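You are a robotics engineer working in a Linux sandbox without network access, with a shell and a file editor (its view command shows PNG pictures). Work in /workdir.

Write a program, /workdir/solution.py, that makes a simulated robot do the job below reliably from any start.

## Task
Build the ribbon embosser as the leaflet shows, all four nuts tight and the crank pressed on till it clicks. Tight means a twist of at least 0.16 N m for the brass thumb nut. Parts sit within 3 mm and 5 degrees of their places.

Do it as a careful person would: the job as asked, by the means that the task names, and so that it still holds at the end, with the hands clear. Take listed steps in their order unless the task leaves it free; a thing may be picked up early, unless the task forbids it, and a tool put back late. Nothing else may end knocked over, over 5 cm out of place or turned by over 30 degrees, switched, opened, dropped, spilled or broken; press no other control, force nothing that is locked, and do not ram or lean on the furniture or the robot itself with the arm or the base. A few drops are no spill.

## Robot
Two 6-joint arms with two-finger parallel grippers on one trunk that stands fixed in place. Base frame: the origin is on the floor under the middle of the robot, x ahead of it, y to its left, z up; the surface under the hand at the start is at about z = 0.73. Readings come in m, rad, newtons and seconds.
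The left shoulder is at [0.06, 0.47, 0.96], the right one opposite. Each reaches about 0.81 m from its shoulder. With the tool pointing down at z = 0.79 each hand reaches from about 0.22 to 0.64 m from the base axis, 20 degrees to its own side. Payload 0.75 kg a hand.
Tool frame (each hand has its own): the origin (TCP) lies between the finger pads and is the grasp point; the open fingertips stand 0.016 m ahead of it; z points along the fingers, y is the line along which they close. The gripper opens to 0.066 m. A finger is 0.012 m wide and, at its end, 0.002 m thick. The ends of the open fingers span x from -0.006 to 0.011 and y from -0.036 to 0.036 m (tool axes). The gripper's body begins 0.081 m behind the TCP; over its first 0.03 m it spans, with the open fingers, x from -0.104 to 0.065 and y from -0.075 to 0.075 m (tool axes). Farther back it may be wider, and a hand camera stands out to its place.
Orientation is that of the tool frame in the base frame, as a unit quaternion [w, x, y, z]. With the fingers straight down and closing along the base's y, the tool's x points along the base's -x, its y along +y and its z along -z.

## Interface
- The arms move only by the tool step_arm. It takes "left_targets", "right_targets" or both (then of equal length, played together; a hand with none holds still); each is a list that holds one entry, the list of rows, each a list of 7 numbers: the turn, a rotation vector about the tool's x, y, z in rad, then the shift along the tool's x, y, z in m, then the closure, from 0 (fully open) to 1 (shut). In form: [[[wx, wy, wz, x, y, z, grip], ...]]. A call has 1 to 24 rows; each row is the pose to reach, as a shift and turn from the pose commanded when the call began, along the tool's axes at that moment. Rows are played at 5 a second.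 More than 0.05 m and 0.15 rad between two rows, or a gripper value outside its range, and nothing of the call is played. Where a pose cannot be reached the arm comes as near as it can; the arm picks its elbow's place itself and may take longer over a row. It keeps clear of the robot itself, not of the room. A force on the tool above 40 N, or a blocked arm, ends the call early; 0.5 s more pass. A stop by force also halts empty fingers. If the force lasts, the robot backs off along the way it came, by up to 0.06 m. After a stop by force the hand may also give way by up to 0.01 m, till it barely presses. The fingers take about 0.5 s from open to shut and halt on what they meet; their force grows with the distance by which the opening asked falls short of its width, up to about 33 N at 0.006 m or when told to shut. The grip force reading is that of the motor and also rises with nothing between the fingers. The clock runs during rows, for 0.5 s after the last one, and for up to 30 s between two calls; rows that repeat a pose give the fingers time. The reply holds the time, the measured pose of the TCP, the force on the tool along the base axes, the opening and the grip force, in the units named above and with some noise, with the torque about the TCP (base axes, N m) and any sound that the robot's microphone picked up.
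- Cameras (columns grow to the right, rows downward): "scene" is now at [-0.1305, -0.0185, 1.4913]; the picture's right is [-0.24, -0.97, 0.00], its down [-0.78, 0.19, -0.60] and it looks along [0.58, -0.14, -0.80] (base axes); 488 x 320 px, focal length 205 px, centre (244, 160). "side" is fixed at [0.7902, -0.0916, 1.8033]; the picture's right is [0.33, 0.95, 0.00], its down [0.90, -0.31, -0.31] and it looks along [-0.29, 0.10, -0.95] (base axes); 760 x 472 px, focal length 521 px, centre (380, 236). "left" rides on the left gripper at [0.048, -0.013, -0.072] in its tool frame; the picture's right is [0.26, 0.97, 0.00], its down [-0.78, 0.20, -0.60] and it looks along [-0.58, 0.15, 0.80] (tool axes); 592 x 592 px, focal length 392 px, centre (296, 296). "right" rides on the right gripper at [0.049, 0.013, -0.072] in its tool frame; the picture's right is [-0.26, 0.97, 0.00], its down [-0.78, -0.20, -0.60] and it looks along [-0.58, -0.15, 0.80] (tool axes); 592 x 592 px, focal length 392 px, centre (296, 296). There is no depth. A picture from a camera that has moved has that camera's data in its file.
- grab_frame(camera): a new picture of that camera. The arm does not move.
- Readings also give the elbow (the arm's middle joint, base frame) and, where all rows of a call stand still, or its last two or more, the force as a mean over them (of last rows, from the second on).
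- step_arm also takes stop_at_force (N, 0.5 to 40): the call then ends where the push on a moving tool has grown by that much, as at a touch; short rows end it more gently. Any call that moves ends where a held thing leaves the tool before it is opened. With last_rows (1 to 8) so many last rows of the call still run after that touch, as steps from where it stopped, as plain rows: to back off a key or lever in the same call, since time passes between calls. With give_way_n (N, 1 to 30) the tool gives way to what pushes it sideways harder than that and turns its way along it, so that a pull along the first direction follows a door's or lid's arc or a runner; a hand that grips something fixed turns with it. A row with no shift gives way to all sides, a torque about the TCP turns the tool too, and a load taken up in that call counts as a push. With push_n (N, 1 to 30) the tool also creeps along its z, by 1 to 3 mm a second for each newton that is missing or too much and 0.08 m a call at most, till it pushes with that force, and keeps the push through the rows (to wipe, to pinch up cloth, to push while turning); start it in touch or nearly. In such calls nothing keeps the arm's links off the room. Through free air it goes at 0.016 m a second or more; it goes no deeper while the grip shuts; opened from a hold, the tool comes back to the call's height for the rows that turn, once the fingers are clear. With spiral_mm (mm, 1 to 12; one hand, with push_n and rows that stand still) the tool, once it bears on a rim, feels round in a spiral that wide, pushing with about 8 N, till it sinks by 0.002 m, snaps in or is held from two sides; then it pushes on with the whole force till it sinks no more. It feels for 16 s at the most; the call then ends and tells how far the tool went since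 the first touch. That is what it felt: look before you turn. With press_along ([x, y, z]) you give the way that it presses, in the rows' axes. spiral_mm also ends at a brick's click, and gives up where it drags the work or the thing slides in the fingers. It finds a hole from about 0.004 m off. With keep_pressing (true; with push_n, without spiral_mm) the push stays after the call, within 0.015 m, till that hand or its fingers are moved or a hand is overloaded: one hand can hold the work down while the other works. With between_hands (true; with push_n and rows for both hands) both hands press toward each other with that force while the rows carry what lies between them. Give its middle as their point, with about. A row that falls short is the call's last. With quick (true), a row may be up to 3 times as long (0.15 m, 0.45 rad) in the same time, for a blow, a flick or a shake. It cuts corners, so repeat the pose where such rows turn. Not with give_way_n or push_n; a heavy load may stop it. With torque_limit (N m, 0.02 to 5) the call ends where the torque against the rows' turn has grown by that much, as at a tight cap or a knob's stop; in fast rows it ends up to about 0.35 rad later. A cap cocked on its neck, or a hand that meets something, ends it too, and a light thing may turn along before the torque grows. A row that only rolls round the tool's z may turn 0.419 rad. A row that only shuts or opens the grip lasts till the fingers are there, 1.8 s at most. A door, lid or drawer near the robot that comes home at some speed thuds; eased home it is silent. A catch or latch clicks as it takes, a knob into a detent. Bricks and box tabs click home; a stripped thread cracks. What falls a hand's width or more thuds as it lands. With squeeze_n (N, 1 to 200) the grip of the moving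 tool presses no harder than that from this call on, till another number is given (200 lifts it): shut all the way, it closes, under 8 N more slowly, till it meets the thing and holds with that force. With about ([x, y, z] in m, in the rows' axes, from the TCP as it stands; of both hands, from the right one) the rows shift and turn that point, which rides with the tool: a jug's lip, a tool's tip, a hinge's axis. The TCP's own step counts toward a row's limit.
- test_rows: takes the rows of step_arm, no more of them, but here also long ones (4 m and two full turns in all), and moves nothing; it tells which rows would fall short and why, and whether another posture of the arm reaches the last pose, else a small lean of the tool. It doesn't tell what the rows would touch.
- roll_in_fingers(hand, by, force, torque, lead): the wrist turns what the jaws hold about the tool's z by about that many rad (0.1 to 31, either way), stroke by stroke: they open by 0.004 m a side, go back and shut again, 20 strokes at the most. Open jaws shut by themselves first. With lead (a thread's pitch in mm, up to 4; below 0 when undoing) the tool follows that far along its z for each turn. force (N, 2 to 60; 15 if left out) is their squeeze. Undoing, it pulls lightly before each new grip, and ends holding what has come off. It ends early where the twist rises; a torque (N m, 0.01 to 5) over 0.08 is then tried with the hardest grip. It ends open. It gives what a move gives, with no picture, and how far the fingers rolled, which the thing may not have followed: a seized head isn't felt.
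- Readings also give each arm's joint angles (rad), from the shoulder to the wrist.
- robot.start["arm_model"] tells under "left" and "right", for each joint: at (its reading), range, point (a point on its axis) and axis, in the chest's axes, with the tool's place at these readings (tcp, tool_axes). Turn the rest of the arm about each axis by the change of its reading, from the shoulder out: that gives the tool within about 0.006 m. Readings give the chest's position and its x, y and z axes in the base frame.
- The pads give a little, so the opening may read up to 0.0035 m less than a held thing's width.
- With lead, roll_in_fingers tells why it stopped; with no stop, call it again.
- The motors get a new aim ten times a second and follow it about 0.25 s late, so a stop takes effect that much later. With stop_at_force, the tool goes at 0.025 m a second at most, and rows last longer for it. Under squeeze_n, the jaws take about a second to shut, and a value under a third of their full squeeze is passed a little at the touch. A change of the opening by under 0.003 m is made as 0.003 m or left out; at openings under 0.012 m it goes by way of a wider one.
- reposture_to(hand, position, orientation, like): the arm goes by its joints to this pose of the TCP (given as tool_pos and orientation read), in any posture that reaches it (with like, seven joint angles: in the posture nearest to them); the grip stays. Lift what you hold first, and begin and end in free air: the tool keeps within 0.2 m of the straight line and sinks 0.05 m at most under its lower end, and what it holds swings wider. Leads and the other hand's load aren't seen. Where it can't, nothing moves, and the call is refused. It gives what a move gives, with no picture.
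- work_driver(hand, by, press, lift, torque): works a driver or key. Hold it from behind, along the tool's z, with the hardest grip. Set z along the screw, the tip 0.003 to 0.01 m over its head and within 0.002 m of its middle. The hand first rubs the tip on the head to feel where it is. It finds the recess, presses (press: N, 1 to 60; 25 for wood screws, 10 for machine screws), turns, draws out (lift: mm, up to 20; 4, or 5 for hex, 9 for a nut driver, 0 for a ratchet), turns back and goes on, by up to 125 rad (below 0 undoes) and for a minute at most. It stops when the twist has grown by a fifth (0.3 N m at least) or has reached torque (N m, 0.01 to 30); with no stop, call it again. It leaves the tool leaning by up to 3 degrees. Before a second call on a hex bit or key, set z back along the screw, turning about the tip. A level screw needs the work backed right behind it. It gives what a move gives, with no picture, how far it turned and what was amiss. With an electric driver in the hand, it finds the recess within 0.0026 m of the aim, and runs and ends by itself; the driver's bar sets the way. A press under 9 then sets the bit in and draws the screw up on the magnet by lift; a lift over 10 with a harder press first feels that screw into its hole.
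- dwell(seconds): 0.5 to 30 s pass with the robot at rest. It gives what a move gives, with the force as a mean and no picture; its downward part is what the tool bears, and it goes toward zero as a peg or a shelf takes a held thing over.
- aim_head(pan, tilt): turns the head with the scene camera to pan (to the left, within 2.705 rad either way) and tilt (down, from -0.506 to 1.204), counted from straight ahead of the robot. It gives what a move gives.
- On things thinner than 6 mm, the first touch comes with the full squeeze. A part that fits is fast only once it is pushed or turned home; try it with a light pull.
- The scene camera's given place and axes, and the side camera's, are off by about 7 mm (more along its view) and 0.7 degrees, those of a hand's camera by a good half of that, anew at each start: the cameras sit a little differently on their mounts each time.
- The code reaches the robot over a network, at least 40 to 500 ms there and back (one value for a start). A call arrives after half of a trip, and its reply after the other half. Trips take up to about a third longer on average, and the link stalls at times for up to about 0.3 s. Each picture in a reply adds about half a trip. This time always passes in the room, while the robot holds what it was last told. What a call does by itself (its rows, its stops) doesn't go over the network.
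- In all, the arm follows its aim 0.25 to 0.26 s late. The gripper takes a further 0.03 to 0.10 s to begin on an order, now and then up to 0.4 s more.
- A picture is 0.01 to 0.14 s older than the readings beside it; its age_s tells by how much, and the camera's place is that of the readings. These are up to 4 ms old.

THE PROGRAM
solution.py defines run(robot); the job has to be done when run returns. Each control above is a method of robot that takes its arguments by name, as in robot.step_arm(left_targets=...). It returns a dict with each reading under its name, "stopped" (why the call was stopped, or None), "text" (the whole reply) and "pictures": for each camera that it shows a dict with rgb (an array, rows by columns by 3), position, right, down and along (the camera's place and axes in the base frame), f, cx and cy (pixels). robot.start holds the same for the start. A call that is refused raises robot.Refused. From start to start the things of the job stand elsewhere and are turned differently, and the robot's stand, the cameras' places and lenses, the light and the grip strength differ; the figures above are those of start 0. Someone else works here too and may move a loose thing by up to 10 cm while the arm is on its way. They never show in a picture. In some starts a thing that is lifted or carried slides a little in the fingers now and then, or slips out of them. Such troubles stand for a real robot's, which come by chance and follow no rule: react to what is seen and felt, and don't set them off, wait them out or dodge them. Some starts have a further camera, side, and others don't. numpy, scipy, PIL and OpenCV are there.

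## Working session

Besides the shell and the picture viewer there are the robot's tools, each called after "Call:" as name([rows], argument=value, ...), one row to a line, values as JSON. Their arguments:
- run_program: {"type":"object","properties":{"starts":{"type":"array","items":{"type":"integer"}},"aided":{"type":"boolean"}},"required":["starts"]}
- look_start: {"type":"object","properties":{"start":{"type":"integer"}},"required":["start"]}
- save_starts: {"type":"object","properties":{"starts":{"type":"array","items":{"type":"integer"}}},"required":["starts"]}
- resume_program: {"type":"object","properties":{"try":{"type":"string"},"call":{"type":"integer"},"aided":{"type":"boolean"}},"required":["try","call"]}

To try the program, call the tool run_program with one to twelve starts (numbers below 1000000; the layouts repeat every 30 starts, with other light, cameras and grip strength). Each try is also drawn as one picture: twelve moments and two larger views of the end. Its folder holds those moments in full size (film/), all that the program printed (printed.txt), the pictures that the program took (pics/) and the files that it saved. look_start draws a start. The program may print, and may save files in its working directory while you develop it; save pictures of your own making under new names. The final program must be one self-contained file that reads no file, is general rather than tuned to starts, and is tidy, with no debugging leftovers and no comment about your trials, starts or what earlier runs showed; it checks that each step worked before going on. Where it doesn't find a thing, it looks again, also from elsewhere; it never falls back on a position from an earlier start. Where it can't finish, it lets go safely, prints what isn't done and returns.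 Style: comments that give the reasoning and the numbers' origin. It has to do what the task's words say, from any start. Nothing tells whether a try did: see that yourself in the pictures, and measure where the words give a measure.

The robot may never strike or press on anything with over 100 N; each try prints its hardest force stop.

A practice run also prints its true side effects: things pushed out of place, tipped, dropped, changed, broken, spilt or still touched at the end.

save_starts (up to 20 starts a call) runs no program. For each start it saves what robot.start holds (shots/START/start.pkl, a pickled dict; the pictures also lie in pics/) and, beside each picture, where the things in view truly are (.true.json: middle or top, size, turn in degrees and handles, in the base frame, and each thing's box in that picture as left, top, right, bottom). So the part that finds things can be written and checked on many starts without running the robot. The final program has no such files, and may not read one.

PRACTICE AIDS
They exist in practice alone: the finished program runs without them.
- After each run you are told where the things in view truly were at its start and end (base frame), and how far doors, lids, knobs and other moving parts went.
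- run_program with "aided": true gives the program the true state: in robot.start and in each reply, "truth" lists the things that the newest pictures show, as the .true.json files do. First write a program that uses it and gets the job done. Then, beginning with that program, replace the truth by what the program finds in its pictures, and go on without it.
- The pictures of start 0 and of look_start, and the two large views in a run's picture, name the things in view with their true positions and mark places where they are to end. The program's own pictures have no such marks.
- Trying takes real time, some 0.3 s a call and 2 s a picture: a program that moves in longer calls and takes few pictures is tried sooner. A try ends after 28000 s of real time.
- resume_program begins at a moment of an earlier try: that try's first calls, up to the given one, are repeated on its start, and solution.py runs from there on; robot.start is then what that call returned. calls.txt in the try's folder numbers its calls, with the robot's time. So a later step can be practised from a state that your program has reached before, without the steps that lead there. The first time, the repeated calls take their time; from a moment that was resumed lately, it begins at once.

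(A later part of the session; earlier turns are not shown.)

View /tmp/a.png

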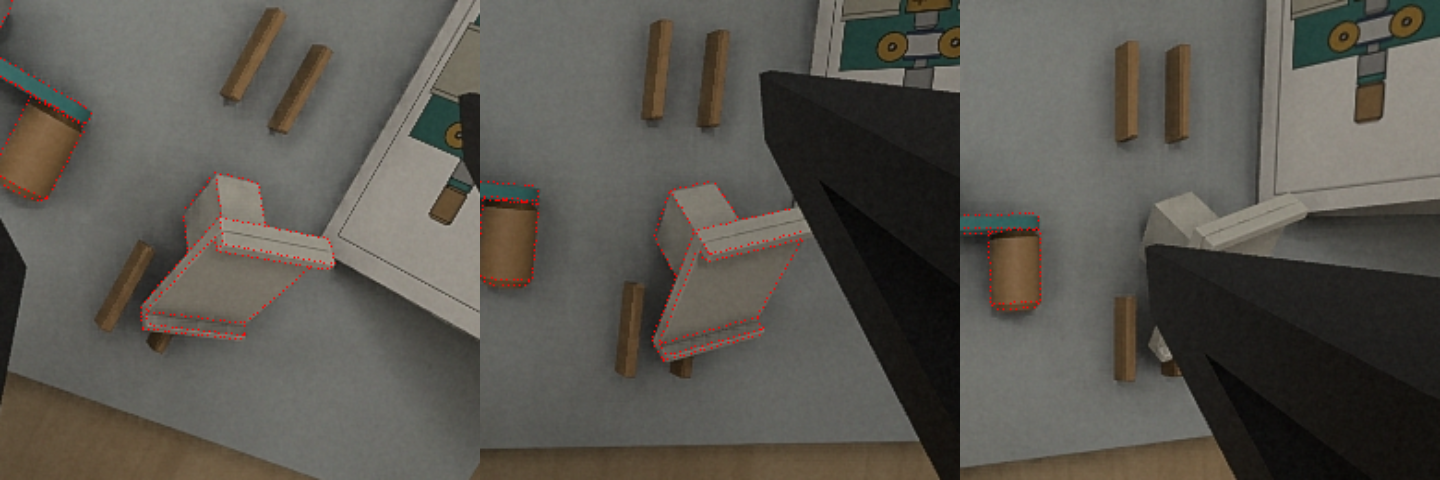

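View /tmp/b.png

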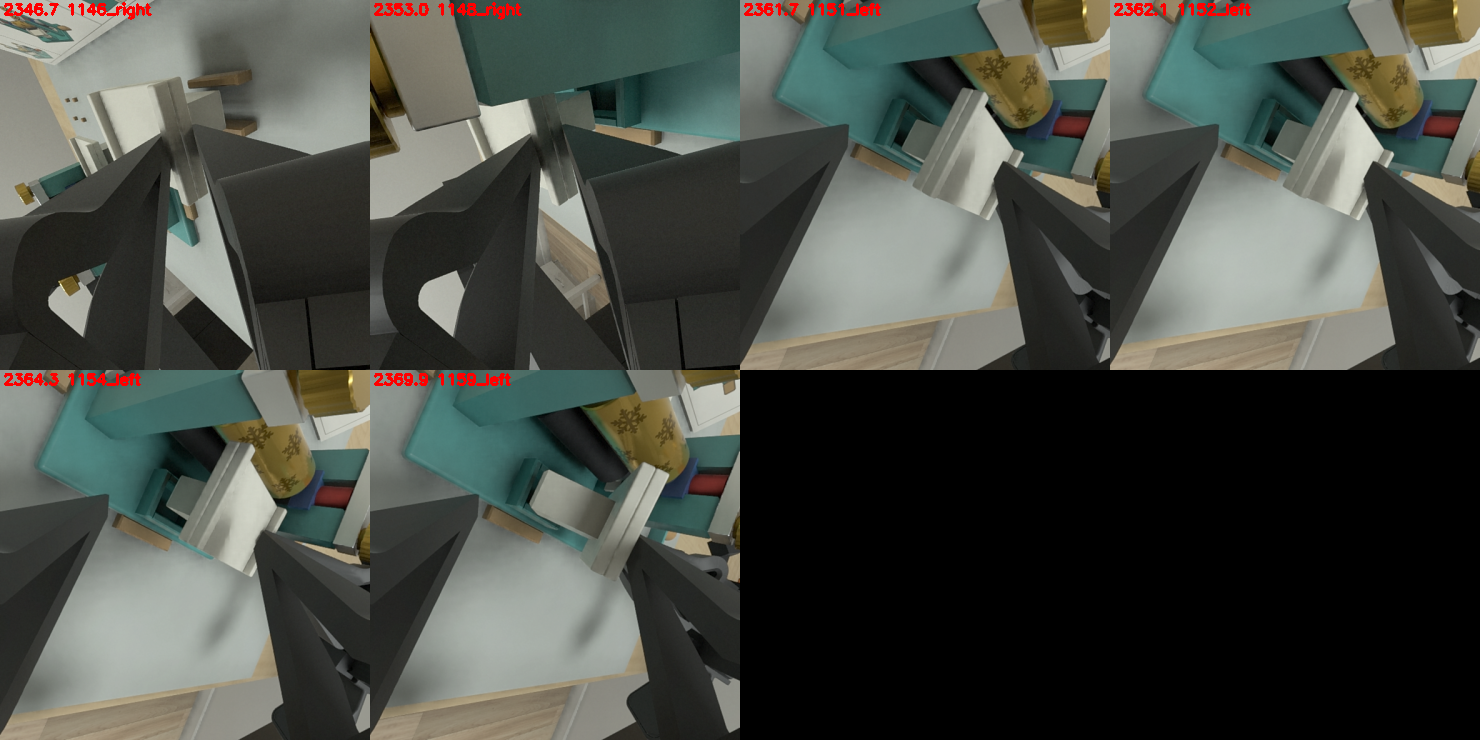

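```bash
cd /workdir; cmp solution.py /tmp/solution_045.py && echo same
```

```text
same
```

Call:
run_program(starts=[450,452])

```text
start 450: the program ran to its end; ended at 2830 s after 1242 calls; force stops 1, the hardest at 40 N; side effects: none; picture: runs/046_start450/film.png
truly, at the start (base frame, m): white lower bearing middle [0.371, 0.243, 0.746], turned -80.0 degrees; black middle bearing middle [0.404, 0.342, 0.742], turned 154.0 degrees; blue upper bearing middle [0.454, 0.139, 0.752], turned -11.0 degrees; red buffer spring middle [0.377, 0.113, 0.749], turned -141.0 degrees; bridge bar middle [0.529, -0.128, 0.744], turned 164.0 degrees; feed table middle [0.607, -0.377, 0.755], turned 92.0 degrees; white lower bearing middle [0.508, 0.213, 0.746], turned -84.0 degrees; black middle bearing middle [0.454, 0.306, 0.756], turned -100.0 degrees; blue upper bearing middle [0.511, 0.336, 0.747], turned -110.0 degrees; red buffer spring middle [0.358, -0.195, 0.749], turned -10.0 degrees; bridge bar middle [0.536, -0.323, 0.744], turned 8.0 degrees; feed table middle [0.677, -0.366, 0.748], turned 159.0 degrees; black plain roller middle [0.551, 0.212, 0.756], turned 0.0 degrees; brass pattern roller middle [0.636, 0.201, 0.756], turned 0.0 degrees; brass thumb nut middle [0.389, 0.008, 0.745], turned -83.0 degrees; brass thumb nut middle [0.398, -0.268, 0.745], turned 88.0 degrees
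truly, at the end (base frame, m): white lower bearing middle [0.556, 0.063, 0.772], turned -90.0 degrees; black middle bearing middle [0.556, -0.061, 0.796], turned 90.0 degrees; blue upper bearing middle [0.557, 0.063, 0.826], turned 90.0 degrees; red buffer spring middle [0.557, 0.063, 0.838], turned 23.0 degrees; bridge bar middle [0.557, -0.061, 0.853], turned 90.0 degrees; feed table middle [0.603, 0.0, 0.776], turned 91.0 degrees; white lower bearing middle [0.556, -0.061, 0.772], turned -90.0 degrees; black middle bearing middle [0.557, 0.063, 0.796], turned 90.0 degrees; blue upper bearing middle [0.556, -0.062, 0.826], turned -91.0 degrees; red buffer spring middle [0.556, -0.062, 0.838], turned -153.0 degrees; bridge bar middle [0.557, 0.062, 0.853], turned 92.0 degrees; feed table middle [0.51, 0.0, 0.776], turned -90.0 degrees; black plain roller middle [0.556, 0.0, 0.778], turned 0.0 degrees; brass pattern roller middle [0.556, -0.009, 0.812], turned 179.0 degrees; brass thumb nut middle [0.58, 0.062, 0.865], turned -53.0 degrees; brass thumb nut middle [0.581, -0.062, 0.865], turned -41.0 degrees
 294 s, left white bearing: done
 384 s, right white bearing: done
 438 s, black roller: done
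 521 s, left black bearing: done
 572 s, right black bearing: the black middle bearing is no longer where it was
 677 s, right black bearing: done
 726 s, brass roller: done
 785 s, left blue bearing: done
 869 s, right blue bearing: done
1046 s, left spring: done
1174 s, right spring: done
1255 s, left bridge bar: done
1338 s, right bridge bar: done
1619 s, far left nut: done
1899 s, near left nut: done
2215 s, far right nut: done
2470 s, near right nut: done
2591 s, far feed table: done
2735 s, near feed table: done
2820 s, crank: done
The embosser is built.

start 452: the program ran to its end; ended at 2592 s after 1239 calls; force stops 0; side effects: em crank is still touched; picture: runs/046_start452/film.png
truly, at the start (base frame, m): white lower bearing middle [0.364, 0.317, 0.746], turned -75.0 degrees; black middle bearing middle [0.302, 0.292, 0.756], turned 118.0 degrees; blue upper bearing middle [0.304, 0.218, 0.752], turned 18.0 degrees; red buffer spring middle [0.545, 0.308, 0.749], turned -65.0 degrees; bridge bar middle [0.328, -0.303, 0.744], turned 148.0 degrees; feed table middle [0.597, -0.155, 0.764], turned -90.0 degrees; white lower bearing middle [0.409, 0.036, 0.746], turned 140.0 degrees; black middle bearing middle [0.352, 0.266, 0.756], turned 54.0 degrees; blue upper bearing middle [0.651, 0.266, 0.752], turned -35.0 degrees; red buffer spring middle [0.413, 0.269, 0.749], turned 81.0 degrees; bridge bar middle [0.371, -0.157, 0.744], turned 21.0 degrees; feed table middle [0.69, -0.365, 0.755], turned -10.0 degrees; black plain roller middle [0.501, 0.212, 0.756], turned 0.0 degrees; brass pattern roller middle [0.586, 0.201, 0.756], turned 0.0 degrees; brass thumb nut middle [0.298, -0.213, 0.745], turned 2.0 degrees; brass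 thumb nut middle [0.411, -0.239, 0.745], turned -95.0 degrees
truly, at the end (base frame, m): white lower bearing middle [0.506, -0.063, 0.772], turned 89.0 degrees; black middle bearing middle [0.508, 0.062, 0.796], turned -91.0 degrees; blue upper bearing middle [0.508, 0.062, 0.826], turned -91.0 degrees; red buffer spring middle [0.506, -0.063, 0.838], turned 123.0 degrees; bridge bar middle [0.507, -0.062, 0.853], turned -91.0 degrees; feed table middle [0.553, -0.002, 0.776], turned -90.0 degrees; white lower bearing middle [0.508, 0.062, 0.772], turned 89.0 degrees; black middle bearing middle [0.507, -0.063, 0.796], turned 89.0 degrees; blue upper bearing middle [0.506, -0.063, 0.826], turned 90.0 degrees; red buffer spring middle [0.507, 0.062, 0.838], turned -115.0 degrees; bridge bar middle [0.509, 0.06, 0.853], turned 89.0 degrees; feed table middle [0.461, -0.001, 0.776], turned -91.0 degrees; black plain roller middle [0.507, 0.0, 0.778], turned -1.0 degrees; brass pattern roller middle [0.507, 0.01, 0.812], turned -1.0 degrees; brass thumb nut middle [0.532, 0.061, 0.865], turned -109.0 degrees; brass thumb nut middle [0.531, -0.063, 0.865], turned 116.0 degrees
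 255 s, left white bearing: done
 336 s, right white bearing: done
 383 s, black roller: done
 435 s, left black bearing: done
 514 s, right black bearing: done
 563 s, brass roller: done
 603 s, left blue bearing: done
 678 s, right blue bearing: done
 784 s, left spring: done
 886 s, right spring: done
 937 s, left bridge bar: done
 978 s, right bridge bar: done
1314 s, far left nut: done
1570 s, near left nut: done
1823 s, far right nut: done
2074 s, near right nut: done
2171 s, far feed table: the far feed table doesn't go in
2268 s, far feed table: done
2310 s, near feed table: the right arm: stopped in row 11 (right hand): the held thing left the tool; the commanded pose is now the measured one
2363 s, near feed table: the right arm: stopped in row 14 (right hand): the held thing left the tool; the commanded pose is now the measured one
2442 s, near feed table: done
2490 s, crank: the crank isn't seen on its shaft
2582 s, crank: the crank isn't seen in the fingers
2583 s, crank: no free way for the right arm
2584 s, crank: no free way for the right arm
2586 s, crank: no free way for the right arm
2587 s, crank: no free way for the right arm
2588 s, crank: no free way for the right arm
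Stopped, for the crank can't be fitted. Not done: crank.
```

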